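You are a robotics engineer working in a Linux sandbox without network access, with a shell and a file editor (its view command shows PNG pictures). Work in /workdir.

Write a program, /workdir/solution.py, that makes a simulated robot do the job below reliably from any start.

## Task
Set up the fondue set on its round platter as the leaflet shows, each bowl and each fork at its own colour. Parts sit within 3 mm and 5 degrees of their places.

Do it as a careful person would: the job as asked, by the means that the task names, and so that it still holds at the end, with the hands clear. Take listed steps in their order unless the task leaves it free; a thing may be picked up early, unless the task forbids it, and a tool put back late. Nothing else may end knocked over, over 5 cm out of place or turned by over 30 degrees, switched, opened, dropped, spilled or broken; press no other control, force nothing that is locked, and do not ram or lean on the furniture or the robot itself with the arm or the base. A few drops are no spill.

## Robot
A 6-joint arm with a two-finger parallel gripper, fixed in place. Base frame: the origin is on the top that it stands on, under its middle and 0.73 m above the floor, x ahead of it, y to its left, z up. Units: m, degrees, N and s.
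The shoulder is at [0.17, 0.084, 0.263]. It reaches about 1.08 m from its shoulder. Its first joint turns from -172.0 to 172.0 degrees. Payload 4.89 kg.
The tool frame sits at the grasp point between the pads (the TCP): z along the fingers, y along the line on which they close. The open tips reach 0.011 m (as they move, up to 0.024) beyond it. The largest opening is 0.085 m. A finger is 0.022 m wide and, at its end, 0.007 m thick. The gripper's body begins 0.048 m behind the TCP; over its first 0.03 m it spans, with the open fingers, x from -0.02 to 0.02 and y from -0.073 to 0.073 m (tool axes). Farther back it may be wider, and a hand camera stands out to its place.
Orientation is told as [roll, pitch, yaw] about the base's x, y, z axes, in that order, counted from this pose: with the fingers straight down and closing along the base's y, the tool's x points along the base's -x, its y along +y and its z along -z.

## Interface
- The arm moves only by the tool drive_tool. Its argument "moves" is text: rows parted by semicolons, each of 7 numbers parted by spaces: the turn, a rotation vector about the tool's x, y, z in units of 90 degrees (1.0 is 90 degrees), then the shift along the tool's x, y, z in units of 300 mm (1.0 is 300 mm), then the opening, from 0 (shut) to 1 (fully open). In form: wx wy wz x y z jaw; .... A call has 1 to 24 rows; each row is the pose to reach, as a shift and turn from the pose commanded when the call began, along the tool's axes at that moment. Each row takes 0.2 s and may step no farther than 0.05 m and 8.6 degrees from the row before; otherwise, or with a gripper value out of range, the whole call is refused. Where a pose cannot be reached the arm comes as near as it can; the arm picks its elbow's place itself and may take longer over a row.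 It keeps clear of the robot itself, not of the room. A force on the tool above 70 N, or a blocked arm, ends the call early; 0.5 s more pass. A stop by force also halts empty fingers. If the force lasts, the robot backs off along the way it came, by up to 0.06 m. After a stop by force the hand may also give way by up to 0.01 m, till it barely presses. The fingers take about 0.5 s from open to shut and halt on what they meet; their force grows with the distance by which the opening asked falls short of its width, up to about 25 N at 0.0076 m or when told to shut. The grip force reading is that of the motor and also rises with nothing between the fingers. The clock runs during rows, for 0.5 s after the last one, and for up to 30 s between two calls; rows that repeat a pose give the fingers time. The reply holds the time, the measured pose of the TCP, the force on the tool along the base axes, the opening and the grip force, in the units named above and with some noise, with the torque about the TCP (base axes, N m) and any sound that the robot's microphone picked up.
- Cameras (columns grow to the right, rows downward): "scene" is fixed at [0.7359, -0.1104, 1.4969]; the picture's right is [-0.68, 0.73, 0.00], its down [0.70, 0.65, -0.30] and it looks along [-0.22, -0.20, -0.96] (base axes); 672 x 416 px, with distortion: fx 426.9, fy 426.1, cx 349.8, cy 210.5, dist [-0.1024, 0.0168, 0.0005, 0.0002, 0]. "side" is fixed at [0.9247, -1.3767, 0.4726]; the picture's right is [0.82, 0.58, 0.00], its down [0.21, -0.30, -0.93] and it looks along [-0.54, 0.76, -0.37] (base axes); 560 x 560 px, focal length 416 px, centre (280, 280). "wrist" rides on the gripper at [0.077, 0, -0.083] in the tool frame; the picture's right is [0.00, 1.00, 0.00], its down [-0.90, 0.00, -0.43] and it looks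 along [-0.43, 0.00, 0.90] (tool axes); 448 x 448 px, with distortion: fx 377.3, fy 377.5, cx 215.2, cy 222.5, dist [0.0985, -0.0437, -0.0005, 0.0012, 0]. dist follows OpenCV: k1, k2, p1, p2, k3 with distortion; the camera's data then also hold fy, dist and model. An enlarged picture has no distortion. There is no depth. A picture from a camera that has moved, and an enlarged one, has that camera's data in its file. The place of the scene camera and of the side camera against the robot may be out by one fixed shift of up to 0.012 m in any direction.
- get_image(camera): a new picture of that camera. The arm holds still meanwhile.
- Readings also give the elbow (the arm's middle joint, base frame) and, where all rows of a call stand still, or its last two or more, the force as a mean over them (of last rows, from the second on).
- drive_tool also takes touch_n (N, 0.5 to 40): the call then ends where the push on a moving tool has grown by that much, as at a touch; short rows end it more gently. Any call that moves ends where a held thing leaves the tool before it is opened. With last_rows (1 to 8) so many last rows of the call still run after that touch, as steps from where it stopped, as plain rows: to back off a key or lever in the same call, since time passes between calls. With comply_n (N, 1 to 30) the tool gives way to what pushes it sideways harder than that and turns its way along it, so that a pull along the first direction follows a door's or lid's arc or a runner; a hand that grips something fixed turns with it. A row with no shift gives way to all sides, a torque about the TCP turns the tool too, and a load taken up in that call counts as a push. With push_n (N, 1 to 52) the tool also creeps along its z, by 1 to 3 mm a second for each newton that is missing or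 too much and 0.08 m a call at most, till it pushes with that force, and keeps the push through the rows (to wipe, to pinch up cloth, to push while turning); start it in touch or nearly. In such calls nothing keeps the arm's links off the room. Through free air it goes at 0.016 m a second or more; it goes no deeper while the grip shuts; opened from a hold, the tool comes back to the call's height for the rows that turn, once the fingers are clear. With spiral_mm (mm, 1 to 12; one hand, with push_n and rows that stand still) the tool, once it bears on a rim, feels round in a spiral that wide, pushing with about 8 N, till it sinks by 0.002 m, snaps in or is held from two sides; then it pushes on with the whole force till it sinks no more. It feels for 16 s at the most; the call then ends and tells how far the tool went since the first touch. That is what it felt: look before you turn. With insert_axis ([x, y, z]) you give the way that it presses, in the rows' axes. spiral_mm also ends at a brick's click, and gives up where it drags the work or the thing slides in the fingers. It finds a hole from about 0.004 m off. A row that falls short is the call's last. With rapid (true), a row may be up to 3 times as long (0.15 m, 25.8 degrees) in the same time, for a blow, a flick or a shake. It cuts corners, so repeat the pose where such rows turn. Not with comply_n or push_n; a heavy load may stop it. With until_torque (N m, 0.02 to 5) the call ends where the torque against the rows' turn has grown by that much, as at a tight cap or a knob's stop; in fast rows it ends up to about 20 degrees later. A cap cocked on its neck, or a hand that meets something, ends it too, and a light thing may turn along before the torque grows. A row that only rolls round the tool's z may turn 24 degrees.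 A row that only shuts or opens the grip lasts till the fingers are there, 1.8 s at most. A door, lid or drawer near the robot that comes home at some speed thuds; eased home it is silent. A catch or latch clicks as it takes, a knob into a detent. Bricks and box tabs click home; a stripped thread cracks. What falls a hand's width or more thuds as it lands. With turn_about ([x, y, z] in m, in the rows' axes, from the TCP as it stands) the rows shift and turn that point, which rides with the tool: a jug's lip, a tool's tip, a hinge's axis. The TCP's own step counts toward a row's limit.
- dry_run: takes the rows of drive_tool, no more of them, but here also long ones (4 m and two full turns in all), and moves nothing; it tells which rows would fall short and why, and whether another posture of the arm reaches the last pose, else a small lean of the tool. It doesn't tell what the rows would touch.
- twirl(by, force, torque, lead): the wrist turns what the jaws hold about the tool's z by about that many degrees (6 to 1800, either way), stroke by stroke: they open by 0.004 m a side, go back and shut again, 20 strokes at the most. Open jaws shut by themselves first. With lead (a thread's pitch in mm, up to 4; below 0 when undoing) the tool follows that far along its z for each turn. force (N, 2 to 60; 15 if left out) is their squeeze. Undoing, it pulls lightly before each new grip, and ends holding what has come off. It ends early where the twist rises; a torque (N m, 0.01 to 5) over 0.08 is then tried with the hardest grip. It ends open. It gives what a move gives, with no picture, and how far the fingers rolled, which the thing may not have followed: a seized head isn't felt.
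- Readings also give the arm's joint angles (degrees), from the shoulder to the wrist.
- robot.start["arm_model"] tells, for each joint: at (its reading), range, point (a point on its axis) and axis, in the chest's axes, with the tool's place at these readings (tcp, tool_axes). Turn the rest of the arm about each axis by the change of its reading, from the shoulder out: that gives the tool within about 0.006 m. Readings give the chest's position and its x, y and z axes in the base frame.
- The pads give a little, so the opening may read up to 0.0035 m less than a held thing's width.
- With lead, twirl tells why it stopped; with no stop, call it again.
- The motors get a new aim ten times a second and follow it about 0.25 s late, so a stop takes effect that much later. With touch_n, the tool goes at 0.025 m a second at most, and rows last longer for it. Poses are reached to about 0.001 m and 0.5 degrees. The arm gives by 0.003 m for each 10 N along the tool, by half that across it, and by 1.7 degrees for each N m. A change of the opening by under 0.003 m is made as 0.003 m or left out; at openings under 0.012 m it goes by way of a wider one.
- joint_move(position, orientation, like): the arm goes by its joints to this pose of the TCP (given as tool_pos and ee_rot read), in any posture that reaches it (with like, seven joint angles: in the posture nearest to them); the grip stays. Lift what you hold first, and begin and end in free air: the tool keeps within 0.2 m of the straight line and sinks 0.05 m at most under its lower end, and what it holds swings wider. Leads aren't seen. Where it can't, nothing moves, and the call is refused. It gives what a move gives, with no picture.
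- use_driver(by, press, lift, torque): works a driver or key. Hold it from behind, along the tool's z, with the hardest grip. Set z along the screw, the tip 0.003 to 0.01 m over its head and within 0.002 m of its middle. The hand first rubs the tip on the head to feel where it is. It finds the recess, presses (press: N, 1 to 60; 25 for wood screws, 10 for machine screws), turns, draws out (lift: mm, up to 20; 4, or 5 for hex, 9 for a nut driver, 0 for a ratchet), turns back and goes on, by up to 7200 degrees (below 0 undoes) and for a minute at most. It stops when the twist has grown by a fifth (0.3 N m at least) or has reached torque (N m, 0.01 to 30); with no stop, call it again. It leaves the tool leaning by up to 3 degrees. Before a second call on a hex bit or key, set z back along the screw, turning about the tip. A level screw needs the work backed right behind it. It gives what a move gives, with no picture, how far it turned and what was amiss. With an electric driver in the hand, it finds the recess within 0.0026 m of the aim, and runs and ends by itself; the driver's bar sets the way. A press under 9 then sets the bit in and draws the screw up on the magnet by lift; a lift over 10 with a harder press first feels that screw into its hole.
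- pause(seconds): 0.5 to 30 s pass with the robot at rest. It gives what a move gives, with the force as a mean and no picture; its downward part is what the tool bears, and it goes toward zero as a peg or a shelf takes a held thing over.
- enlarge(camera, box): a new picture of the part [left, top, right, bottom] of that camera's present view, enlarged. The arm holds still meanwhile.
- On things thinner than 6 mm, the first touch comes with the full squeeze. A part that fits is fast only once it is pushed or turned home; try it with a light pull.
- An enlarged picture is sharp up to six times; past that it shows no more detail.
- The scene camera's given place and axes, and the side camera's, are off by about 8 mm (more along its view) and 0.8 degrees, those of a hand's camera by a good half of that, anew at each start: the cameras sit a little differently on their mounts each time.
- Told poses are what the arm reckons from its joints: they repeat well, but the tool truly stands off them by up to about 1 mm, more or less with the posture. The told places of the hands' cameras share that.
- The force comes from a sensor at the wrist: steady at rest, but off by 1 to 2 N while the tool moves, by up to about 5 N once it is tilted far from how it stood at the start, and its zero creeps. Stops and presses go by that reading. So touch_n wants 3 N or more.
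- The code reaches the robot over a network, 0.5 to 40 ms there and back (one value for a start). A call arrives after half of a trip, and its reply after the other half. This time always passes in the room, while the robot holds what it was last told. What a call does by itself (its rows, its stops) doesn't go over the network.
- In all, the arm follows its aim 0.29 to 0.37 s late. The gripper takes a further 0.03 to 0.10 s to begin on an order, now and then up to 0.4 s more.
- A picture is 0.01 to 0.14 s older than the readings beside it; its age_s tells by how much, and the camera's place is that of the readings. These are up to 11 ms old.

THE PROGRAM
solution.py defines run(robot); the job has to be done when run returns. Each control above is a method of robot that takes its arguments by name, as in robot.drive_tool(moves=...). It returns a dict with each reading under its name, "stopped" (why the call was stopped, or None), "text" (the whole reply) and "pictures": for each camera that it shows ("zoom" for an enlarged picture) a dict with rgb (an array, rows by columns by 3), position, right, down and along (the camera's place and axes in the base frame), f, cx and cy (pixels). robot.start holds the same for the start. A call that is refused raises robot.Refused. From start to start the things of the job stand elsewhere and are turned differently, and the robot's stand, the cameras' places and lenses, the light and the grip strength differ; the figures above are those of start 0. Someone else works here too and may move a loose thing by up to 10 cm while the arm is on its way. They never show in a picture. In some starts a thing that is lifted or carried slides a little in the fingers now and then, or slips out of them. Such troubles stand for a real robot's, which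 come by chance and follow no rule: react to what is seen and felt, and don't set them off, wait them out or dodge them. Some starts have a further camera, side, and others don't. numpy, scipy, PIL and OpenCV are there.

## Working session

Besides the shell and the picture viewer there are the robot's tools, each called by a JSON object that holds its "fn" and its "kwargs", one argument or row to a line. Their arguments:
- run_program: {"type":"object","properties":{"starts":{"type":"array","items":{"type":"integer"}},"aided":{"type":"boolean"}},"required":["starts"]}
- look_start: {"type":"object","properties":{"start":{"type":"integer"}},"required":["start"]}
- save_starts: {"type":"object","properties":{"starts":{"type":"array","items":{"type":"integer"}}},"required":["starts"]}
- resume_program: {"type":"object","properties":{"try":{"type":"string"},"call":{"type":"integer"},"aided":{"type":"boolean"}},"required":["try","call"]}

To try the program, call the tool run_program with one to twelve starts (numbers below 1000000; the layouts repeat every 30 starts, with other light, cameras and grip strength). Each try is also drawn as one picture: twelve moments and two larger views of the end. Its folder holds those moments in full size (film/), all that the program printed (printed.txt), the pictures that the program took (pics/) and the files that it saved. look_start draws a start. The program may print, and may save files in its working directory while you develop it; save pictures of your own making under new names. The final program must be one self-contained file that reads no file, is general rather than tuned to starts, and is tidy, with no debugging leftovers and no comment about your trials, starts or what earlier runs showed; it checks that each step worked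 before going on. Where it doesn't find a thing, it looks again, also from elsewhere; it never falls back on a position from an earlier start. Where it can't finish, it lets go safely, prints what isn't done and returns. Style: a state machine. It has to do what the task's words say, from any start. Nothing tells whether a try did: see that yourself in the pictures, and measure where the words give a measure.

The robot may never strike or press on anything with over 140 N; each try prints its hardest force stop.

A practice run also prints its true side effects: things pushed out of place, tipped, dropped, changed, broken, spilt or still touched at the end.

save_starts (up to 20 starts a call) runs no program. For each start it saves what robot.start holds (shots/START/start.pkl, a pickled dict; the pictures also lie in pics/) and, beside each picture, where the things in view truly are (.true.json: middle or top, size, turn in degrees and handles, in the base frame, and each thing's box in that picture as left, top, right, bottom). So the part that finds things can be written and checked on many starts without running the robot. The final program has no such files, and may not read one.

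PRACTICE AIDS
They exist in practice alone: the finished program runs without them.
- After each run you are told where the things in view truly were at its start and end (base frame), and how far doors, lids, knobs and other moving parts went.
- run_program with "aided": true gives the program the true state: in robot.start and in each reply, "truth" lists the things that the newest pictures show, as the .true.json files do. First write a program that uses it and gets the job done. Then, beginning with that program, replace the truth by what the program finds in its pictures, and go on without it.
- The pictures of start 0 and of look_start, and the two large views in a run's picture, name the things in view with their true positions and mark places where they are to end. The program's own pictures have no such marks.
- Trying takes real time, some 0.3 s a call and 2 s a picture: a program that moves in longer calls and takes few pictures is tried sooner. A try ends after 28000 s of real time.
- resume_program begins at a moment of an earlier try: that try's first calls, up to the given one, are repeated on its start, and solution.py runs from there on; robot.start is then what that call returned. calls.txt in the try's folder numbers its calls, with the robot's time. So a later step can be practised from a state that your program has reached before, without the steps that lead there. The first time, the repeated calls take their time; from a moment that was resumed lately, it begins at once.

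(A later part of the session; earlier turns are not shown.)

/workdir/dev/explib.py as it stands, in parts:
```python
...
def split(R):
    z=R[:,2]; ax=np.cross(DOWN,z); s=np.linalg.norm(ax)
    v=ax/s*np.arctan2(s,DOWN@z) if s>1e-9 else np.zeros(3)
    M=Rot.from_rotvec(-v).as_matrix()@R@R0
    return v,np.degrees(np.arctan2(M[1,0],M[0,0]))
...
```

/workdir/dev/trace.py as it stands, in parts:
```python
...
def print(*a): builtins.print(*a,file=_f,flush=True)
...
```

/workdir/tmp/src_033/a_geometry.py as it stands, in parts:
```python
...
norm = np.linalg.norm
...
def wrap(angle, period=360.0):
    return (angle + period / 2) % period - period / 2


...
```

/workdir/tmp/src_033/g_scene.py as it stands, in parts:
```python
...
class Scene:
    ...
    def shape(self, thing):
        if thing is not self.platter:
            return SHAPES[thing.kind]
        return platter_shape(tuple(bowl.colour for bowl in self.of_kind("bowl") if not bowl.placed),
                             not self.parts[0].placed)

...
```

{"fn": "run_program", "kwargs": {
  "starts": [133,134,135,136,138,139,140,141,142,143,144,145]
}}

```text
start 133: the program ran to its end; ended at 941 s after 604 calls; force stops 0; side effects: none; picture: runs/033_start133/film.png
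truly, at the start (base frame, m): fondue platter middle [0.299, -0.477, 0.041], turned 87.0 degrees; spirit burner middle [0.443, -0.263, 0.023], turned 90.0 degrees; burner top middle [0.528, -0.232, 0.012], turned 118.0 degrees; iron pot stand middle [0.503, -0.724, 0.05], turned -9.0 degrees; fondue pot middle [0.224, -0.868, 0.051], turned -78.0 degrees; splash ring middle [0.409, -0.906, 0.022], turned 171.0 degrees; red sauce bowl middle [0.355, -0.111, 0.026], turned 90.0 degrees; red fondue fork middle [0.247, -0.17, 0.123], turned 90.0 degrees; yellow sauce bowl middle [0.443, -0.187, 0.026], turned 90.0 degrees; yellow fondue fork middle [0.247, -0.05, 0.123], turned 90.0 degrees; green sauce bowl middle [0.327, -0.023, 0.026], turned -35.0 degrees; green fondue fork middle [0.247, -0.25, 0.123], turned 90.0 degrees; blue sauce bowl middle [0.443, -0.035, 0.026], turned 90.0 degrees; blue fondue fork middle [0.247, -0.09, 0.123], turned 90.0 degrees; white sauce bowl middle [0.443, -0.111, 0.026], turned 90.0 degrees; white fondue fork middle [0.247, -0.13, 0.123], turned 90.0 degrees
truly, at the end (base frame, m): fondue platter middle [0.299, -0.477, 0.041], turned 87.0 degrees; spirit burner middle [0.299, -0.477, 0.037], turned 117.0 degrees; burner top middle [0.299, -0.477, 0.057], turned 132.0 degrees; iron pot stand middle [0.299, -0.477, 0.066], turned -34.0 degrees; fondue pot middle [0.325, -0.438, 0.145], turned 56.0 degrees; splash ring middle [0.299, -0.477, 0.195], turned 147.0 degrees; red sauce bowl middle [0.192, -0.471, 0.04], turned 28.0 degrees; red fondue fork middle [0.19, -0.408, 0.137], turned 88.0 degrees; yellow sauce bowl middle [0.249, -0.381, 0.04], turned 12.0 degrees; yellow fondue fork middle [0.308, -0.351, 0.137], turned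 88.0 degrees; green sauce bowl middle [0.357, -0.386, 0.04], turned -53.0 degrees; green fondue fork middle [0.413, -0.42, 0.137], turned 87.0 degrees; blue sauce bowl middle [0.406, -0.483, 0.04], turned 87.0 degrees; blue fondue fork middle [0.402, -0.545, 0.137], turned 86.0 degrees; white sauce bowl middle [0.348, -0.573, 0.04], turned 87.0 degrees; white fondue fork middle [0.294, -0.603, 0.137], turned 96.0 degrees
The fondue set is set up.

start 134: the program ran to its end; ended at 906 s after 567 calls; force stops 0; side effects: none; picture: runs/033_start134/film.png
truly, at the start (base frame, m): fondue platter middle [0.31, -0.49, 0.041], turned 89.0 degrees; spirit burner middle [0.468, -0.254, 0.023], turned 38.0 degrees; burner top middle [0.335, -0.265, 0.02], turned -171.0 degrees; iron pot stand middle [0.423, -0.734, 0.052], turned 90.0 degrees; fondue pot middle [0.208, -0.878, 0.051], turned 115.0 degrees; splash ring middle [0.461, -0.919, 0.022], turned -86.0 degrees; red sauce bowl middle [0.343, -0.101, 0.026], turned -29.0 degrees; red fondue fork middle [0.247, -0.17, 0.123], turned 90.0 degrees; yellow sauce bowl middle [0.536, -0.16, 0.018], turned 97.0 degrees; yellow fondue fork middle [0.247, -0.05, 0.123], turned 90.0 degrees; green sauce bowl middle [0.34, -0.017, 0.026], turned -85.0 degrees; green fondue fork middle [0.247, -0.25, 0.123], turned 90.0 degrees; blue sauce bowl middle [0.443, -0.035, 0.026], turned 90.0 degrees; blue fondue fork middle [0.247, -0.09, 0.123], turned 90.0 degrees; white sauce bowl middle [0.443, -0.111, 0.026], turned 90.0 degrees; white fondue fork middle [0.247, -0.13, 0.123], turned 90.0 degrees
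truly, at the end (base frame, m): fondue platter middle [0.31, -0.49, 0.041], turned 89.0 degrees; spirit burner middle [0.31, -0.49, 0.037], turned 38.0 degrees; burner top middle [0.309, -0.49, 0.057], turned 179.0 degrees; iron pot stand middle [0.31, -0.49, 0.066], turned 89.0 degrees; fondue pot middle [0.335, -0.449, 0.145], turned 59.0 degrees; splash ring middle [0.31, -0.49, 0.195], turned -91.0 degrees; red sauce bowl middle [0.202, -0.489, 0.04], turned -104.0 degrees; red fondue fork middle [0.199, -0.425, 0.137], turned 89.0 degrees; yellow sauce bowl middle [0.257, -0.395, 0.04], turned 67.0 degrees; yellow fondue fork middle [0.314, -0.364, 0.137], turned 90.0 degrees; green sauce bowl middle [0.366, -0.398, 0.04], turned -131.0 degrees; green fondue fork middle [0.422, -0.428, 0.137], turned 89.0 degrees; blue sauce bowl middle [0.417, -0.491, 0.04], turned 74.0 degrees; blue fondue fork middle [0.421, -0.554, 0.137], turned 89.0 degrees; white sauce bowl middle [0.363, -0.584, 0.04], turned 119.0 degrees; white fondue fork middle [0.31, -0.616, 0.137], turned 89.0 degrees
The fondue set is set up.

start 135: the program ran to its end; ended at 930 s after 623 calls; force stops 0; side effects: none; picture: runs/033_start135/film.png
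truly, at the start (base frame, m): fondue platter middle [0.288, -0.479, 0.041], turned 91.0 degrees; spirit burner middle [0.439, -0.258, 0.023], turned 92.0 degrees; burner top middle [0.351, -0.261, 0.02], turned 92.0 degrees; iron pot stand middle [0.42, -0.729, 0.052], turned 88.0 degrees; fondue pot middle [0.207, -0.805, 0.051], turned 180.0 degrees; splash ring middle [0.429, -0.919, 0.022], turned -98.0 degrees; red sauce bowl middle [0.345, -0.109, 0.026], turned 92.0 degrees; red fondue fork middle [0.24, -0.172, 0.123], turned 92.0 degrees; yellow sauce bowl middle [0.436, -0.182, 0.026], turned 92.0 degrees; yellow fondue fork middle [0.236, -0.052, 0.123], turned 92.0 degrees; green sauce bowl middle [0.342, -0.033, 0.026], turned 92.0 degrees; green fondue fork middle [0.244, -0.252, 0.123], turned 92.0 degrees; blue sauce bowl middle [0.43, -0.03, 0.026], turned 92.0 degrees; blue fondue fork middle [0.237, -0.092, 0.123], turned 92.0 degrees; white sauce bowl middle [0.531, -0.125, 0.018], turned 86.0 degrees; white fondue fork middle [0.239, -0.132, 0.123], turned 92.0 degrees
truly, at the end (base frame, m): fondue platter middle [0.288, -0.479, 0.041], turned 91.0 degrees; spirit burner middle [0.288, -0.479, 0.037], turned 93.0 degrees; burner top middle [0.288, -0.479, 0.057], turned 91.0 degrees; iron pot stand middle [0.288, -0.479, 0.066], turned 91.0 degrees; fondue pot middle [0.311, -0.438, 0.145], turned 62.0 degrees; splash ring middle [0.288, -0.479, 0.195], turned -149.0 degrees; red sauce bowl middle [0.181, -0.48, 0.04], turned 18.0 degrees; red fondue fork middle [0.181, -0.418, 0.137], turned 91.0 degrees; yellow sauce bowl middle [0.233, -0.386, 0.04], turned 3.0 degrees; yellow fondue fork middle [0.289, -0.353, 0.137], turned 92.0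 degrees; green sauce bowl middle [0.34, -0.385, 0.04], turned 18.0 degrees; green fondue fork middle [0.394, -0.415, 0.137], turned 91.0 degrees; blue sauce bowl middle [0.396, -0.477, 0.04], turned 79.0 degrees; blue fondue fork middle [0.401, -0.54, 0.137], turned 90.0 degrees; white sauce bowl middle [0.343, -0.572, 0.04], turned 63.0 degrees; white fondue fork middle [0.293, -0.605, 0.137], turned 91.0 degrees
APPROACH: the white bowl is not where it was seen
GRASP: the white bowl is not where it was seen
GRASP: the white bowl is not where it was seen
GRASP: the white bowl is not where it was seen
LIFT: stopped in row 5: the held thing left the tool; the commanded pose is now the measured one
The fondue set is set up.

start 136: the program ran to its end; ended at 829 s after 540 calls; force stops 0; side effects: none; picture: runs/033_start136/film.png
truly, at the start (base frame, m): fondue platter middle [0.301, -0.478, 0.041], turned 95.0 degrees; spirit burner middle [0.418, -0.26, 0.023], turned 84.0 degrees; burner top middle [0.537, -0.162, 0.012], turned -14.0 degrees; iron pot stand middle [0.439, -0.749, 0.052], turned 85.0 degrees; fondue pot middle [0.171, -0.89, 0.051], turned -156.0 degrees; splash ring middle [0.423, -0.909, 0.022], turned 85.0 degrees; red sauce bowl middle [0.369, -0.131, 0.026], turned -172.0 degrees; red fondue fork middle [0.247, -0.17, 0.123], turned 90.0 degrees; yellow sauce bowl middle [0.443, -0.187, 0.026], turned 90.0 degrees; yellow fondue fork middle [0.246, -0.05, 0.123], turned 90.0 degrees; green sauce bowl middle [0.374, -0.013, 0.026], turned -165.0 degrees; green fondue fork middle [0.247, -0.25, 0.123], turned 90.0 degrees; blue sauce bowl middle [0.456, -0.012, 0.026], turned -78.0 degrees; blue fondue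 fork middle [0.247, -0.09, 0.123], turned 90.0 degrees; white sauce bowl middle [0.443, -0.111, 0.026], turned 90.0 degrees; white fondue fork middle [0.247, -0.13, 0.123], turned 90.0 degrees
truly, at the end (base frame, m): fondue platter middle [0.301, -0.478, 0.041], turned 95.0 degrees; spirit burner middle [0.301, -0.479, 0.037], turned 93.0 degrees; burner top middle [0.301, -0.479, 0.057], turned 4.0 degrees; iron pot stand middle [0.301, -0.479, 0.066], turned 95.0 degrees; fondue pot middle [0.321, -0.436, 0.145], turned 65.0 degrees; splash ring middle [0.3, -0.479, 0.195], turned 94.0 degrees; red sauce bowl middle [0.193, -0.488, 0.04], turned 103.0 degrees; red fondue fork middle [0.189, -0.424, 0.137], turned 94.0 degrees; yellow sauce bowl middle [0.239, -0.39, 0.04], turned 36.0 degrees; yellow fondue fork middle [0.293, -0.353, 0.137], turned 95.0 degrees; green sauce bowl middle [0.347, -0.382, 0.04], turned -159.0 degrees; green fondue fork middle [0.402, -0.407, 0.137], turned 92.0 degrees; blue sauce bowl middle [0.408, -0.471, 0.04], turned -89.0 degrees; blue fondue fork middle [0.417, -0.533, 0.137], turned 95.0 degrees; white sauce bowl middle [0.363, -0.567, 0.04], turned 133.0 degrees; white fondue fork middle [0.308, -0.604, 0.137], turned 102.0 degrees
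LIFT: stopped in row 5: the held thing left the tool; the commanded pose is now the measured one
The fondue set is set up.

start 138: the program ran to its end; ended at 1313 s after 810 calls; force stops 0; side effects: none; picture: runs/033_start138/film.png
truly, at the start (base frame, m): fondue platter middle [0.288, -0.479, 0.041], turned 90.0 degrees; spirit burner middle [0.529, -0.244, 0.015], turned 105.0 degrees; burner top middle [0.355, -0.263, 0.02], turned 90.0 degrees; iron pot stand middle [0.43, -0.731, 0.052], turned 90.0 degrees; fondue pot middle [0.211, -0.874, 0.051], turned 105.0 degrees; splash ring middle [0.47, -0.916, 0.022], turned -111.0 degrees; red sauce bowl middle [0.355, -0.111, 0.026], turned 90.0 degrees; red fondue fork middle [0.247, -0.17, 0.123], turned 90.0 degrees; yellow sauce bowl middle [0.443, -0.187, 0.026], turned 90.0 degrees; yellow fondue fork middle [0.247, -0.05, 0.123], turned 90.0 degrees; green sauce bowl middle [0.322, -0.026, 0.026], turned -156.0 degrees; green fondue fork middle [0.247, -0.25, 0.123], turned 90.0 degrees; blue sauce bowl middle [0.443, -0.035, 0.026], turned 90.0 degrees; blue fondue fork middle [0.247, -0.09, 0.123], turned 90.0 degrees; white sauce bowl middle [0.521, -0.074, 0.018], turned -89.0 degrees; white fondue fork middle [0.247, -0.13, 0.123], turned 90.0 degrees
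truly, at the end (base frame, m): fondue platter middle [0.337, -0.492, 0.041], turned 93.0 degrees; spirit burner middle [0.337, -0.493, 0.037], turned 111.0 degrees; burner top middle [0.337, -0.493, 0.057], turned 92.0 degrees; iron pot stand middle [0.337, -0.493, 0.066], turned 93.0 degrees; fondue pot middle [0.358, -0.45, 0.145], turned 63.0 degrees; splash ring middle [0.337, -0.492, 0.195], turned -87.0 degrees; red sauce bowl middle [0.23, -0.497, 0.04], turned 18.0 degrees; red fondue fork middle [0.222, -0.435, 0.137], turned 100.0 degrees; yellow sauce bowl middle [0.279, -0.402, 0.04], turned 18.0 degrees; yellow fondue fork middle [0.334, -0.366, 0.137], turned 93.0 degrees; green sauce bowl middle [0.387, -0.397, 0.04], turned -169.0 degrees; green fondue fork middle [0.446, -0.424, 0.137], turned 91.0 degrees; blue sauce bowl middle [0.444, -0.487, 0.04], turned 82.0 degrees; blue fondue fork middle [0.452, -0.549, 0.137], turned 94.0 degrees; white sauce bowl middle [0.395, -0.583, 0.04], turned -87.0 degrees; white fondue fork middle [0.346, -0.618, 0.137], turned 94.0 degrees
LIFT: stopped in row 5: the held thing left the tool; the commanded pose is now the measured one
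LIFT: stopped in row 5: the held thing left the tool; the commanded pose is now the measured one
CARRY: the stand has left the fingers
LOWER: the stand does not go down into its place
LOWER: the stand does not go down into its place
The fondue set is set up.

start 139: the program ran to its end; ended at 1044 s after 668 calls; force stops 0; side effects: none; picture: runs/033_start139/film.png
truly, at the start (base frame, m): fondue platter middle [0.298, -0.476, 0.041], turned 91.0 degrees; spirit burner middle [0.536, -0.161, 0.015], turned -85.0 degrees; burner top middle [0.355, -0.263, 0.02], turned 90.0 degrees; iron pot stand middle [0.43, -0.74, 0.052], turned 95.0 degrees; fondue pot middle [0.262, -0.812, 0.051], turned 97.0 degrees; splash ring middle [0.504, -0.926, 0.021], turned 51.0 degrees; red sauce bowl middle [0.355, -0.111, 0.026], turned 90.0 degrees; red fondue fork middle [0.247, -0.17, 0.123], turned 90.0 degrees; yellow sauce bowl middle [0.443, -0.187, 0.026], turned 90.0 degrees; yellow fondue fork middle [0.247, -0.05, 0.123], turned 90.0 degrees; green sauce bowl middle [0.355, -0.035, 0.026], turned 90.0 degrees; green fondue fork middle [0.247, -0.25, 0.123], turned 90.0 degrees; blue sauce bowl middle [0.493, -0.022, 0.024], turned 108.0 degrees; blue fondue fork middle [0.247, -0.09, 0.123], turned 90.0 degrees; white sauce bowl middle [0.443, -0.111, 0.026], turned 90.0 degrees; white fondue fork middle [0.247, -0.13, 0.123], turned 90.0 degrees
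truly, at the end (base frame, m): fondue platter middle [0.298, -0.476, 0.041], turned 91.0 degrees; spirit burner middle [0.299, -0.477, 0.037], turned -83.0 degrees; burner top middle [0.299, -0.476, 0.057], turned 91.0 degrees; iron pot stand middle [0.298, -0.477, 0.066], turned 91.0 degrees; fondue pot middle [0.321, -0.435, 0.145], turned 62.0 degrees; splash ring middle [0.298, -0.476, 0.195], turned 151.0 degrees; red sauce bowl middle [0.19, -0.479, 0.04], turned 12.0 degrees; red fondue fork middle [0.185, -0.416, 0.137], turned 91.0 degrees; yellow sauce bowl middle [0.242, -0.384, 0.04], turned 17.0 degrees; yellow fondue fork middle [0.298, -0.35, 0.137], turned 92.0 degrees; green sauce bowl middle [0.35, -0.381, 0.04], turned 16.0 degrees; green fondue fork middle [0.408, -0.41, 0.137], turned 94.0 degrees; blue sauce bowl middle [0.407, -0.473, 0.04], turned 109.0 degrees; blue fondue fork middle [0.411, -0.536, 0.137], turned 92.0 degrees; white sauce bowl middle [0.355, -0.568, 0.04], turned 122.0 degrees; white fondue fork middle [0.3, -0.602, 0.137], turned 92.0 degrees
CARRY: stopped in row 6: the held thing left the tool; the commanded pose is now the measured one
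STRAIGHTEN: there is no free way
The fondue set is set up.

start 140: the program ran to its end; ended at 949 s after 649 calls; force stops 0; side effects: none; picture: runs/033_start140/film.png
truly, at the start (base frame, m): fondue platter middle [0.247, -0.478, 0.041], turned 93.0 degrees; spirit burner middle [0.487, -0.183, 0.015], turned -172.0 degrees; burner top middle [0.307, -0.264, 0.02], turned 90.0 degrees; iron pot stand middle [0.431, -0.721, 0.049], turned -98.0 degrees; fondue pot middle [0.186, -0.868, 0.05], turned 177.0 degrees; splash ring middle [0.438, -0.932, 0.02], turned -72.0 degrees; red sauce bowl middle [0.32, -0.115, 0.026], turned 95.0 degrees; red fondue fork middle [0.2, -0.17, 0.123], turned 90.0 degrees; yellow sauce bowl middle [0.395, -0.188, 0.026], turned 90.0 degrees; yellow fondue fork middle [0.2, -0.05, 0.123], turned 90.0 degrees; green sauce bowl middle [0.307, -0.036, 0.026], turned 90.0 degrees; green fondue fork middle [0.2, -0.25, 0.123], turned 90.0 degrees; blue sauce bowl middle [0.429, -0.017, 0.026], turned -32.0 degrees; blue fondue fork middle [0.2, -0.09, 0.123], turned 90.0 degrees; white sauce bowl middle [0.395, -0.112, 0.026], turned 90.0 degrees; white fondue fork middle [0.2, -0.13, 0.123], turned 90.0 degrees
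truly, at the end (base frame, m): fondue platter middle [0.247, -0.478, 0.041], turned 93.0 degrees; spirit burner middle [0.247, -0.478, 0.037], turned -174.0 degrees; burner top middle [0.247, -0.478, 0.057], turned 93.0 degrees; iron pot stand middle [0.247, -0.478, 0.066], turned -147.0 degrees; fondue pot middle [0.268, -0.436, 0.145], turned 63.0 degrees; splash ring middle [0.247, -0.478, 0.195], turned 33.0 degrees; red sauce bowl middle [0.139, -0.484, 0.04], turned 39.0 degrees; red fondue fork middle [0.131, -0.421, 0.137], turned 93.0 degrees; yellow sauce bowl middle [0.187, -0.389, 0.04], turned 36.0 degrees; yellow fondue fork middle [0.242, -0.352, 0.137], turned 94.0 degrees; green sauce bowl middle [0.295, -0.383, 0.04], turned 17.0 degrees; green fondue fork middle [0.353, -0.409, 0.137], turned 93.0 degrees; blue sauce bowl middle [0.354, -0.472, 0.04], turned -29.0 degrees; blue fondue fork middle [0.362, -0.534, 0.137], turned 93.0 degrees; white sauce bowl middle [0.307, -0.568, 0.04], turned 123.0 degrees; white fondue fork middle [0.251, -0.604, 0.137], turned 95.0 degrees
LIFT: stopped in row 5: the held thing left the tool; the commanded pose is now the measured one
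The fondue set is set up.

start 141: the program ran to its end; ended at 823 s after 542 calls; force stops 0; side effects: none; picture: runs/033_start141/film.png
truly, at the start (base frame, m): fondue platter middle [0.294, -0.48, 0.041], turned 90.0 degrees; spirit burner middle [0.546, -0.256, 0.015], turned 71.0 degrees; burner top middle [0.355, -0.263, 0.02], turned 90.0 degrees; iron pot stand middle [0.476, -0.736, 0.05], turned -112.0 degrees; fondue pot middle [0.252, -0.806, 0.051], turned -89.0 degrees; splash ring middle [0.402, -0.929, 0.022], turned 89.0 degrees; red sauce bowl middle [0.41, -0.107, 0.026], turned -179.0 degrees; red fondue fork middle [0.247, -0.17, 0.123], turned 90.0 degrees; yellow sauce bowl middle [0.443, -0.187, 0.026], turned 90.0 degrees; yellow fondue fork middle [0.247, -0.05, 0.123], turned 90.0 degrees; green sauce bowl middle [0.355, -0.035, 0.026], turned 90.0 degrees; green fondue fork middle [0.247, -0.25, 0.123], turned 90.0 degrees; blue sauce bowl middle [0.443, -0.035, 0.026], turned 90.0 degrees; blue fondue fork middle [0.247, -0.09, 0.123], turned 90.0 degrees; white sauce bowl middle [0.544, -0.126, 0.018], turned 66.0 degrees; white fondue fork middle [0.247, -0.13, 0.123], turned 90.0 degrees
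truly, at the end (base frame, m): fondue platter middle [0.294, -0.48, 0.041], turned 90.0 degrees; spirit burner middle [0.294, -0.48, 0.037], turned 71.0 degrees; burner top middle [0.294, -0.481, 0.057], turned 90.0 degrees; iron pot stand middle [0.294, -0.48, 0.066], turned -149.0 degrees; fondue pot middle [0.318, -0.439, 0.145], turned 61.0 degrees; splash ring middle [0.294, -0.481, 0.195], turned 91.0 degrees; red sauce bowl middle [0.187, -0.481, 0.04], turned 152.0 degrees; red fondue fork middle [0.187, -0.418, 0.137], turned 90.0 degrees; yellow sauce bowl middle [0.239, -0.387, 0.04], turned 16.0 degrees; yellow fondue fork middle [0.29, -0.354, 0.137], turned 90.0 degrees; green sauce bowl middle [0.347, -0.386, 0.04], turned 106.0 degrees; green fondue fork middle [0.405, -0.417, 0.137], turned 90.0 degrees; blue sauce bowl middle [0.402, -0.48, 0.04], turned 121.0 degrees; blue fondue fork middle [0.406, -0.542, 0.137], turned 90.0 degrees; white sauce bowl middle [0.349, -0.573, 0.04], turned 66.0 degrees; white fondue fork middle [0.298, -0.606, 0.137], turned 90.0 degrees
The fondue set is set up.

start 142: the program ran to its end; ended at 835 s after 545 calls; force stops 0; side effects: none; picture: runs/033_start142/film.png
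truly, at the start (base frame, m): fondue platter middle [0.289, -0.471, 0.041], turned 89.0 degrees; spirit burner middle [0.443, -0.263, 0.023], turned 90.0 degrees; burner top middle [0.355, -0.263, 0.02], turned 90.0 degrees; iron pot stand middle [0.489, -0.732, 0.05], turned -6.0 degrees; fondue pot middle [0.169, -0.856, 0.051], turned -116.0 degrees; splash ring middle [0.456, -0.926, 0.022], turned 62.0 degrees; red sauce bowl middle [0.355, -0.111, 0.026], turned 90.0 degrees; red fondue fork middle [0.247, -0.17, 0.123], turned 90.0 degrees; yellow sauce bowl middle [0.443, -0.187, 0.026], turned 90.0 degrees; yellow fondue fork middle [0.247, -0.05, 0.123], turned 90.0 degrees; green sauce bowl middle [0.32, -0.026, 0.026], turned 40.0 degrees; green fondue fork middle [0.247, -0.25, 0.123], turned 90.0 degrees; blue sauce bowl middle [0.441, -0.017, 0.026], turned 167.0 degrees; blue fondue fork middle [0.247, -0.09, 0.123], turned 90.0 degrees; white sauce bowl middle [0.541, -0.171, 0.018], turned -52.0 degrees; white fondue fork middle [0.247, -0.13, 0.123], turned 90.0 degrees
truly, at the end (base frame, m): fondue platter middle [0.289, -0.471, 0.041], turned 89.0 degrees; spirit burner middle [0.289, -0.472, 0.037], turned 119.0 degrees; burner top middle [0.289, -0.472, 0.057], turned 89.0 degrees; iron pot stand middle [0.289, -0.472, 0.066], turned -31.0 degrees; fondue pot middle [0.313, -0.431, 0.145], turned 59.0 degrees; splash ring middle [0.288, -0.471, 0.195], turned 89.0 degrees; red sauce bowl middle [0.18, -0.469, 0.04], turned -16.0 degrees; red fondue fork middle [0.183, -0.407, 0.137], turned 89.0 degrees; yellow sauce bowl middle [0.236, -0.378, 0.04], turned 14.0 degrees; yellow fondue fork middle [0.293, -0.345, 0.137], turned 89.0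 degrees; green sauce bowl middle [0.344, -0.379, 0.04], turned 24.0 degrees; green fondue fork middle [0.402, -0.41, 0.137], turned 89.0 degrees; blue sauce bowl middle [0.397, -0.474, 0.04], turned 135.0 degrees; blue fondue fork middle [0.399, -0.536, 0.137], turned 89.0 degrees; white sauce bowl middle [0.341, -0.565, 0.04], turned -22.0 degrees; white fondue fork middle [0.289, -0.597, 0.137], turned 89.0 degrees
The fondue set is set up.

start 143: the program ran to its end; ended at 868 s after 559 calls; force stops 0; side effects: none; picture: runs/033_start143/film.png
truly, at the start (base frame, m): fondue platter middle [0.321, -0.468, 0.041], turned 89.0 degrees; spirit burner middle [0.469, -0.238, 0.023], turned 90.0 degrees; burner top middle [0.355, -0.263, 0.02], turned 90.0 degrees; iron pot stand middle [0.479, -0.738, 0.05], turned -94.0 degrees; fondue pot middle [0.278, -0.816, 0.051], turned 94.0 degrees; splash ring middle [0.443, -0.907, 0.022], turned 94.0 degrees; red sauce bowl middle [0.355, -0.111, 0.026], turned 90.0 degrees; red fondue fork middle [0.247, -0.17, 0.123], turned 90.0 degrees; yellow sauce bowl middle [0.431, -0.149, 0.026], turned 170.0 degrees; yellow fondue fork middle [0.247, -0.05, 0.123], turned 90.0 degrees; green sauce bowl middle [0.355, -0.035, 0.026], turned 90.0 degrees; green fondue fork middle [0.247, -0.25, 0.123], turned 90.0 degrees; blue sauce bowl middle [0.443, -0.035, 0.026], turned 90.0 degrees; blue fondue fork middle [0.247, -0.09, 0.123], turned 90.0 degrees; white sauce bowl middle [0.526, -0.123, 0.018], turned 121.0 degrees; white fondue fork middle [0.247, -0.13, 0.123], turned 90.0 degrees
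truly, at the end (base frame, m): fondue platter middle [0.321, -0.468, 0.041], turned 89.0 degrees; spirit burner middle [0.321, -0.468, 0.037], turned 133.0 degrees; burner top middle [0.321, -0.468, 0.057], turned 134.0 degrees; iron pot stand middle [0.321, -0.469, 0.066], turned -151.0 degrees; fondue pot middle [0.346, -0.428, 0.145], turned 58.0 degrees; splash ring middle [0.321, -0.468, 0.195], turned 87.0 degrees; red sauce bowl middle [0.213, -0.467, 0.04], turned 14.0 degrees; red fondue fork middle [0.21, -0.403, 0.137], turned 85.0 degrees; yellow sauce bowl middle [0.268, -0.375, 0.04], turned 64.0 degrees; yellow fondue fork middle [0.326, -0.342, 0.137], turned 89.0 degrees; green sauce bowl middle [0.377, -0.376, 0.04], turned 14.0 degrees; green fondue fork middle [0.433, -0.407, 0.137], turned 88.0 degrees; blue sauce bowl middle [0.429, -0.471, 0.04], turned 59.0 degrees; blue fondue fork middle [0.43, -0.534, 0.137], turned 89.0 degrees; white sauce bowl middle [0.372, -0.563, 0.04], turned 119.0 degrees; white fondue fork middle [0.321, -0.594, 0.137], turned 87.0 degrees
LIFT: stopped in row 5: the held thing left the tool; the commanded pose is now the measured one
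The fondue set is set up.

start 144: the program ran to its end; ended at 976 s after 621 calls; force stops 0; side effects: none; picture: runs/033_start144/film.png
truly, at the start (base frame, m): fondue platter middle [0.254, -0.473, 0.041], turned 89.0 degrees; spirit burner middle [0.407, -0.266, 0.023], turned 14.0 degrees; burner top middle [0.307, -0.264, 0.02], turned 90.0 degrees; iron pot stand middle [0.383, -0.759, 0.052], turned 89.0 degrees; fondue pot middle [0.122, -0.829, 0.05], turned 180.0 degrees; splash ring middle [0.379, -0.92, 0.022], turned 89.0 degrees; red sauce bowl middle [0.307, -0.112, 0.026], turned 90.0 degrees; red fondue fork middle [0.2, -0.17, 0.123], turned 90.0 degrees; yellow sauce bowl middle [0.395, -0.188, 0.026], turned 90.0 degrees; yellow fondue fork middle [0.2, -0.05, 0.123], turned 90.0 degrees; green sauce bowl middle [0.261, -0.021, 0.026], turned -31.0 degrees; green fondue fork middle [0.2, -0.25, 0.123], turned 90.0 degrees; blue sauce bowl middle [0.395, -0.036, 0.026], turned 90.0 degrees; blue fondue fork middle [0.2, -0.09, 0.123], turned 90.0 degrees; white sauce bowl middle [0.478, -0.139, 0.018], turned -15.0 degrees; white fondue fork middle [0.2, -0.13, 0.123], turned 90.0 degrees
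truly, at the end (base frame, m): fondue platter middle [0.254, -0.473, 0.041], turned 89.0 degrees; spirit burner middle [0.254, -0.473, 0.037], turned 13.0 degrees; burner top middle [0.254, -0.473, 0.057], turned 89.0 degrees; iron pot stand middle [0.254, -0.473, 0.066], turned 88.0 degrees; fondue pot middle [0.279, -0.432, 0.145], turned 59.0 degrees; splash ring middle [0.254, -0.473, 0.195], turned 89.0 degrees; red sauce bowl middle [0.147, -0.471, 0.04], turned 28.0 degrees; red fondue fork middle [0.143, -0.407, 0.137], turned 89.0 degrees; yellow sauce bowl middle [0.202, -0.379, 0.04], turned 14.0 degrees; yellow fondue fork middle [0.259, -0.347, 0.137], turned 98.0 degrees; green sauce bowl middle [0.31, -0.381, 0.04], turned -47.0 degrees; green fondue fork middle [0.362, -0.413, 0.137], turned 89.0 degrees; blue sauce bowl middle [0.361, -0.476, 0.04], turned 74.0 degrees; blue fondue fork middle [0.364, -0.539, 0.137], turned 89.0 degrees; white sauce bowl middle [0.306, -0.567, 0.04], turned -31.0 degrees; white fondue fork middle [0.253, -0.599, 0.137], turned 89.0 degrees
The fondue set is set up.

start 145: the program ran to its end; ended at 882 s after 551 calls; force stops 0; side effects: none; picture: runs/033_start145/film.png
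truly, at the start (base frame, m): fondue platter middle [0.299, -0.478, 0.041], turned 89.0 degrees; spirit burner middle [0.443, -0.263, 0.023], turned 90.0 degrees; burner top middle [0.355, -0.263, 0.02], turned 90.0 degrees; iron pot stand middle [0.431, -0.741, 0.052], turned 92.0 degrees; fondue pot middle [0.215, -0.874, 0.052], turned -3.0 degrees; splash ring middle [0.438, -0.901, 0.022], turned 92.0 degrees; red sauce bowl middle [0.355, -0.111, 0.026], turned 90.0 degrees; red fondue fork middle [0.247, -0.17, 0.123], turned 90.0 degrees; yellow sauce bowl middle [0.443, -0.187, 0.026], turned 90.0 degrees; yellow fondue fork middle [0.247, -0.05, 0.123], turned 90.0 degrees; green sauce bowl middle [0.348, -0.03, 0.026], turned -97.0 degrees; green fondue fork middle [0.247, -0.25, 0.123], turned 90.0 degrees; blue sauce bowl middle [0.467, -0.031, 0.026], turned 77.0 degrees; blue fondue fork middle [0.247, -0.09, 0.123], turned 90.0 degrees; white sauce bowl middle [0.443, -0.111, 0.026], turned 90.0 degrees; white fondue fork middle [0.247, -0.13, 0.123], turned 90.0 degrees
truly, at the end (base frame, m): fondue platter middle [0.299, -0.478, 0.041], turned 89.0 degrees; spirit burner middle [0.299, -0.478, 0.037], turned 104.0 degrees; burner top middle [0.299, -0.477, 0.057], turned 89.0 degrees; iron pot stand middle [0.299, -0.478, 0.066], turned 89.0 degrees; fondue pot middle [0.323, -0.437, 0.145], turned 60.0 degrees; splash ring middle [0.299, -0.479, 0.195], turned 89.0 degrees; red sauce bowl middle [0.191, -0.476, 0.04], turned 14.0 degrees; red fondue fork middle [0.194, -0.413, 0.137], turned 89.0 degrees; yellow sauce bowl middle [0.247, -0.384, 0.04], turned 29.0 degrees; yellow fondue fork middle [0.304, -0.352, 0.137], turned 89.0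 degrees; green sauce bowl middle [0.354, -0.385, 0.04], turned -86.0 degrees; green fondue fork middle [0.407, -0.416, 0.137], turned 89.0 degrees; blue sauce bowl middle [0.407, -0.48, 0.04], turned 76.0 degrees; blue fondue fork middle [0.41, -0.542, 0.137], turned 89.0 degrees; white sauce bowl middle [0.351, -0.572, 0.04], turned 119.0 degrees; white fondue fork middle [0.3, -0.604, 0.137], turned 90.0 degrees
LIFT: stopped in row 5: the held thing left the tool; the commanded pose is now the measured one
The fondue set is set up.
```

```bash
cd /workdir && cp solution.py tmp/solution_033.py; ls runs/033_start138 runs/033_start138/film; ls runs/033_start138/pics | head -5; ls runs/033_start138/pics | wc -l; cat dev/forkend.py; df -h /workdir | tail -1
```

```text
runs/033_start138:
calls.txt
film
film.png
pics
printed.txt
solution.py

runs/033_start138/film:
00_0s.png
01_72s.png
02_121s.png
03_154s.png
04_223s.png
05_310s.png
06_434s.png
07_609s.png
08_842s.png
09_988s.png
10_1161s.png
11_1313s.png
000_scene.json
000_scene.png
000_side.json
000_side.png
000_wrist.json
602
exec(open('dev/data.py').read())
import os
A=[]
for run in sorted(sum((glob.glob(f'runs/{a}*') for a in sys.argv[1:]),[])):
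    L=pickle.load(open(run+'/log.pkl','rb')); T={}
    for t,r in L:
        for q in r.get('truth',[]): T[q['name']]=q
    S,cam,N,d=scene_at(os.path.basename(run),9999)
    if 'fondue platter' not in T or S.platter.pose is None: continue
    P=T['fondue platter']; pp=spun(yaw_of(S.platter.pose),np.array(P['centre'])*[1,1,0]); s=os.path.basename(run)+' '
    for c,a in TUBE_ANGLE.items():
        q=T.get(f'{c} fondue fork'); f=N[f'{c} fork']
        if q and f.placed:
            o=(np.array(q['centre'])-apply(pp,polar(TUBE_CIRCLE,a)))[:2]*1000; m=(f.middle-apply(S.platter.pose,polar(TUBE_CIRCLE,a)))[:2]*1000
            s+=f"({o[0]:.1f},{o[1]:.1f})t{q['tilt']} {norm(m):.1f}| "; A.append([*o,q['tilt'],norm(m)])
    print(s)
A=np.array(A); A=A[A[:,2]<3]; r=norm(A[:,:2],axis=1); print(len(A),r.mean(),r.std(),A[:,3].mean(),A[:,3].std(),np.corrcoef(r,A[:,3])[0,1])
/dev/vda        252G   16G   66G  19% /
```

View /workdir/runs/033_start138/film.png

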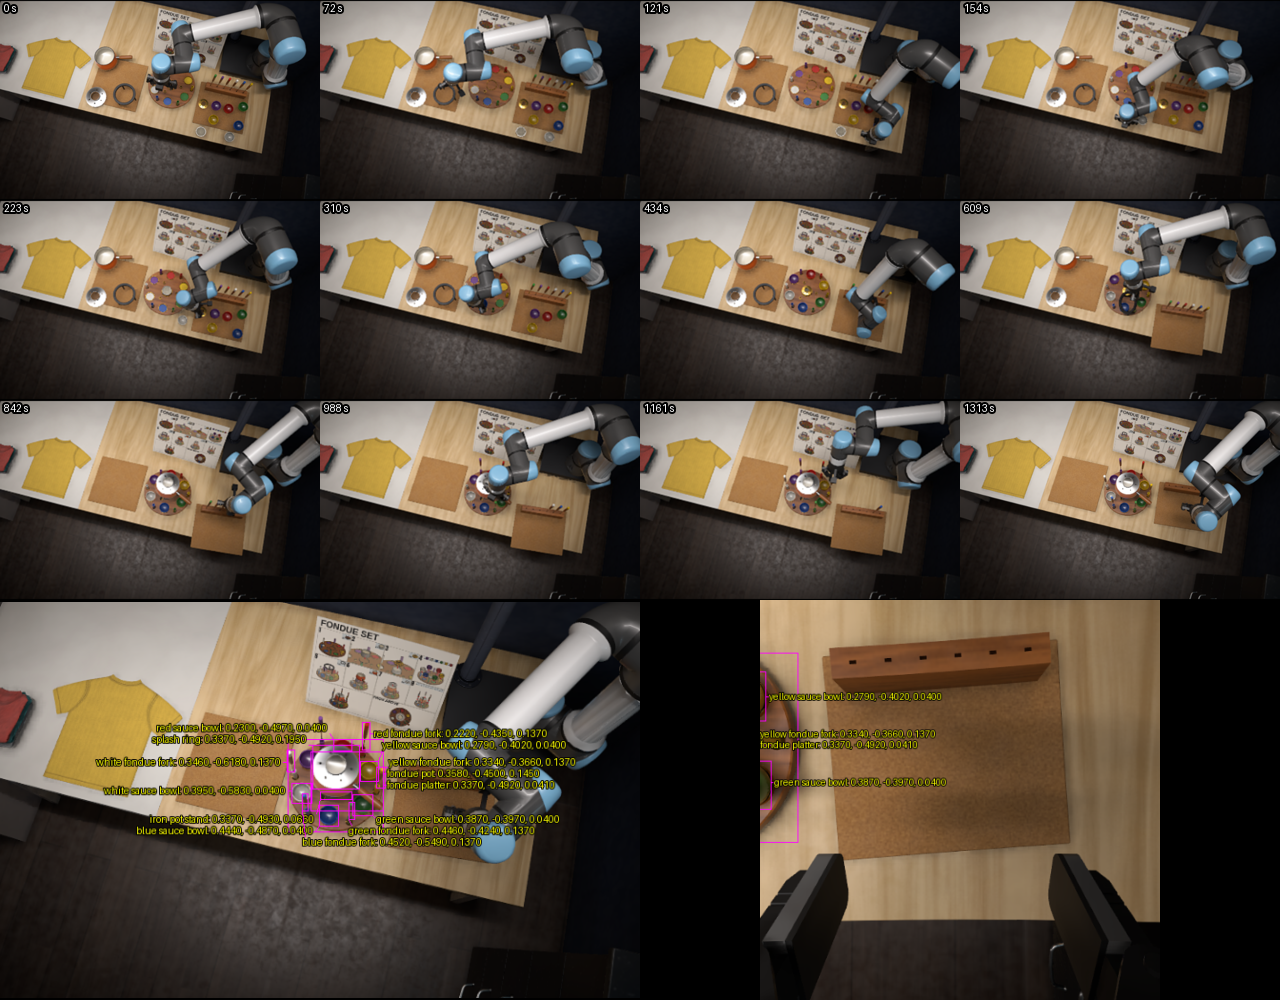

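```bash
cd /workdir && cat > dev/measure.py <<'E'
"""measure.py FILE: lines 'start | platter x y yaw | burner | top | stand x y yaw | pot x y yaw | ring x y yaw | then bowl,fork for red yellow green blue white' in mm (y without sign)"""
import sys,numpy as np
SEAT=dict(red=90,yellow=30,green=330,blue=270,white=210); TUBE=dict(red=60,yellow=0,green=300,blue=240,white=180)
pol=lambda r,a:r*np.array([np.cos(np.radians(a)),np.sin(np.radians(a))]); wrap=lambda a,p:(a+p/2)%p-p/2; F=[]
for line in open(sys.argv[1]):
    f=[np.array(x.split(),float) for x in line.split('|')]; xy=lambda v:v[:2]*[1,-1]; c=xy(f[1]); bowls=[xy(f[7+2*i]) for i in range(5)]; forks=[xy(f[8+2*i]) for i in range(5)]
    yaw=min(f[1][2]+np.linspace(-.5,.5,21),key=lambda y:sum(np.sum((b-c-pol(107.7,y+a))**2) for b,a in zip(bowls,SEAT.values())))
    d=lambda p,g:np.linalg.norm(p-g)
    fo=[d(p,c+pol(125.7,yaw+a)) for p,a in zip(forks,TUBE.values())]; F+=fo
    print(int(f[0][0]),'burner %.1f top %.1f stand %.1f/%.1f pot %.1f/%.1f ring %.1f/%.1f'%(d(xy(f[2]),c),d(xy(f[3]),c),d(xy(f[4]),c),wrap(f[4][2]-yaw,120),d(xy(f[5])-pol(48,f[5][2]),c),wrap(f[5][2]-yaw+30,360),d(xy(f[6]),c),wrap(f[6][2]-yaw,60)),
      'bowls max %.1f'%max(d(b,c+pol(107.7,yaw+a)) for b,a in zip(bowls,SEAT.values())),'forks',np.round(fo,1))
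print('forks mean %.2f sd %.2f max %.1f, over 3: %d of %d'%(np.mean(F),np.std(F),max(F),sum(np.array(F)>3),len(F)))
E
cat > tmp/m033.txt <<'E'
133|299 477 87|299 477|299 477|299 477 -34|325 438 56|299 477 147|192 471|190 408|249 381|308 351|357 386|413 420|406 483|402 545|348 573|294 603
134|310 490 89|310 490|309 490|310 490 89|335 449 59|310 490 -91|202 489|199 425|257 395|314 364|366 398|422 428|417 491|421 554|363 584|310 616
135|288 479 91|288 479|288 479|288 479 91|311 438 62|288 479 -149|181 480|181 418|233 386|289 353|340 385|394 415|396 477|401 540|343 572|293 605
136|301 478 95|301 479|301 479|301 479 95|321 436 65|300 479 94|193 488|189 424|239 390|293 353|347 382|402 407|408 471|417 533|363 567|308 604
138|337 492 93|337 493|337 493|337 493 93|358 450 63|337 492 -87|230 497|222 435|279 402|334 366|387 397|446 424|444 487|452 549|395 583|346 618
139|298 476 91|299 477|299 476|298 477 91|321 435 62|298 476 151|190 479|185 416|242 384|298 350|350 381|408 410|407 473|411 536|355 568|300 602
140|247 478 93|247 478|247 478|247 478 -147|268 436 63|247 478 33|139 484|131 421|187 389|242 352|295 383|353 409|354 472|362 534|307 568|251 604
141|294 480 90|294 480|294 481|294 480 -149|318 439 61|294 481 91|187 481|187 418|239 387|290 354|347 386|405 417|402 480|406 542|349 573|298 606
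142|289 471 89|289 472|289 472|289 472 -31|313 431 59|288 471 89|180 469|183 407|236 378|293 345|344 379|402 410|397 474|399 536|341 565|289 597
143|321 468 89|321 468|321 468|321 469 -151|346 428 58|321 468 87|213 467|210 403|268 375|326 342|377 376|433 407|429 471|430 534|372 563|321 594
144|254 473 89|254 473|254 473|254 473 88|279 432 59|254 473 89|147 471|143 407|202 379|259 347|310 381|362 413|361 476|364 539|306 567|253 599
145|299 478 89|299 478|299 477|299 478 89|323 437 60|299 479 89|191 476|194 413|247 384|304 352|354 385|407 416|407 480|410 542|351 572|300 604
E
python3 dev/measure.py tmp/m033.txt
cat > tmp/ends.py <<'E'
import sys,glob,cv2,numpy as np
ims=[]
for d in sorted(glob.glob(f'runs/{sys.argv[1]}_*')):
    f=sorted(glob.glob(d+'/film/*.png'))[-1]; im=cv2.imread(f); h,w=im.shape[:2]
    c=cv2.resize(im[int(.22*h):int(.72*h),int(.36*w):int(.67*w)],(400,400),interpolation=cv2.INTER_CUBIC); cv2.putText(c,d[-3:],(5,25),0,.8,(0,255,255),2); ims.append(c)
while len(ims)%4: ims.append(ims[0]*0)
cv2.imwrite('tmp/ends.png',np.vstack([np.hstack(ims[i:i+4]) for i in range(0,len(ims),4)]))
E
python3 tmp/ends.py 033
```

```text
133 burner 0.0 top 0.0 stand 0.0/-1.2 pot 1.2/-1.2 ring 0.0/-0.2 bowls max 0.9 forks [3.5 2.8 2.2 2.6 1.3]
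134 burner 0.0 top 1.0 stand 0.0/-0.2 pot 0.3/-0.2 ring 0.0/-0.2 bowls max 1.1 forks [3.1 2.4 2.4 3.  1.7]
135 burner 0.0 top 0.0 stand 0.0/0.2 pot 1.5/1.2 ring 0.0/0.2 bowls max 0.8 forks [2.7 2.7 2.  3.4 3.4]
136 burner 1.0 top 1.0 stand 1.0/0.3 pot 1.5/0.3 ring 1.4/-0.7 bowls max 1.9 forks [1.7 2.3 2.4 2.7 3.4]
138 burner 1.0 top 1.0 stand 1.0/0.4 pot 1.1/0.4 ring 0.0/0.4 bowls max 0.8 forks [3.5 2.7 3.1 3.5 3.3]
139 burner 1.4 top 1.0 stand 1.0/-0.5 pot 1.5/0.5 ring 0.0/-0.5 bowls max 1.3 forks [2.5 3.3 2.8 2.5 1.3]
140 burner 0.0 top 0.0 stand 0.0/-0.4 pot 1.1/-0.4 ring 0.0/-0.5 bowls max 1.3 forks [3.6 2.6 1.2 2.6 3.6]
141 burner 0.0 top 1.0 stand 0.0/0.6 pot 1.2/0.6 ring 1.0/0.5 bowls max 0.9 forks [2.3 3.  2.7 2.7 3. ]
142 burner 1.0 top 1.0 stand 1.0/0.0 pot 1.4/0.0 ring 1.0/0.0 bowls max 1.4 forks [1.9 1.8 3.1 2.3 2.2]
143 burner 0.0 top 0.0 stand 1.0/0.1 pot 0.8/-0.9 ring 0.0/-1.9 bowls max 1.6 forks [3.4 2.6 2.  1.7 2.4]
144 burner 0.0 top 0.0 stand 0.0/-0.8 pot 0.3/0.2 ring 0.0/0.2 bowls max 1.0 forks [3.6 2.4 2.2 2.6 1.7]
145 burner 0.0 top 1.0 stand 0.0/-0.0 pot 0.6/0.9 ring 1.0/-0.0 bowls max 0.7 forks [2.8 2.9 2.1 3.3 3.1]
forks mean 2.63 sd 0.61 max 3.6, over 3: 19 of 60
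```

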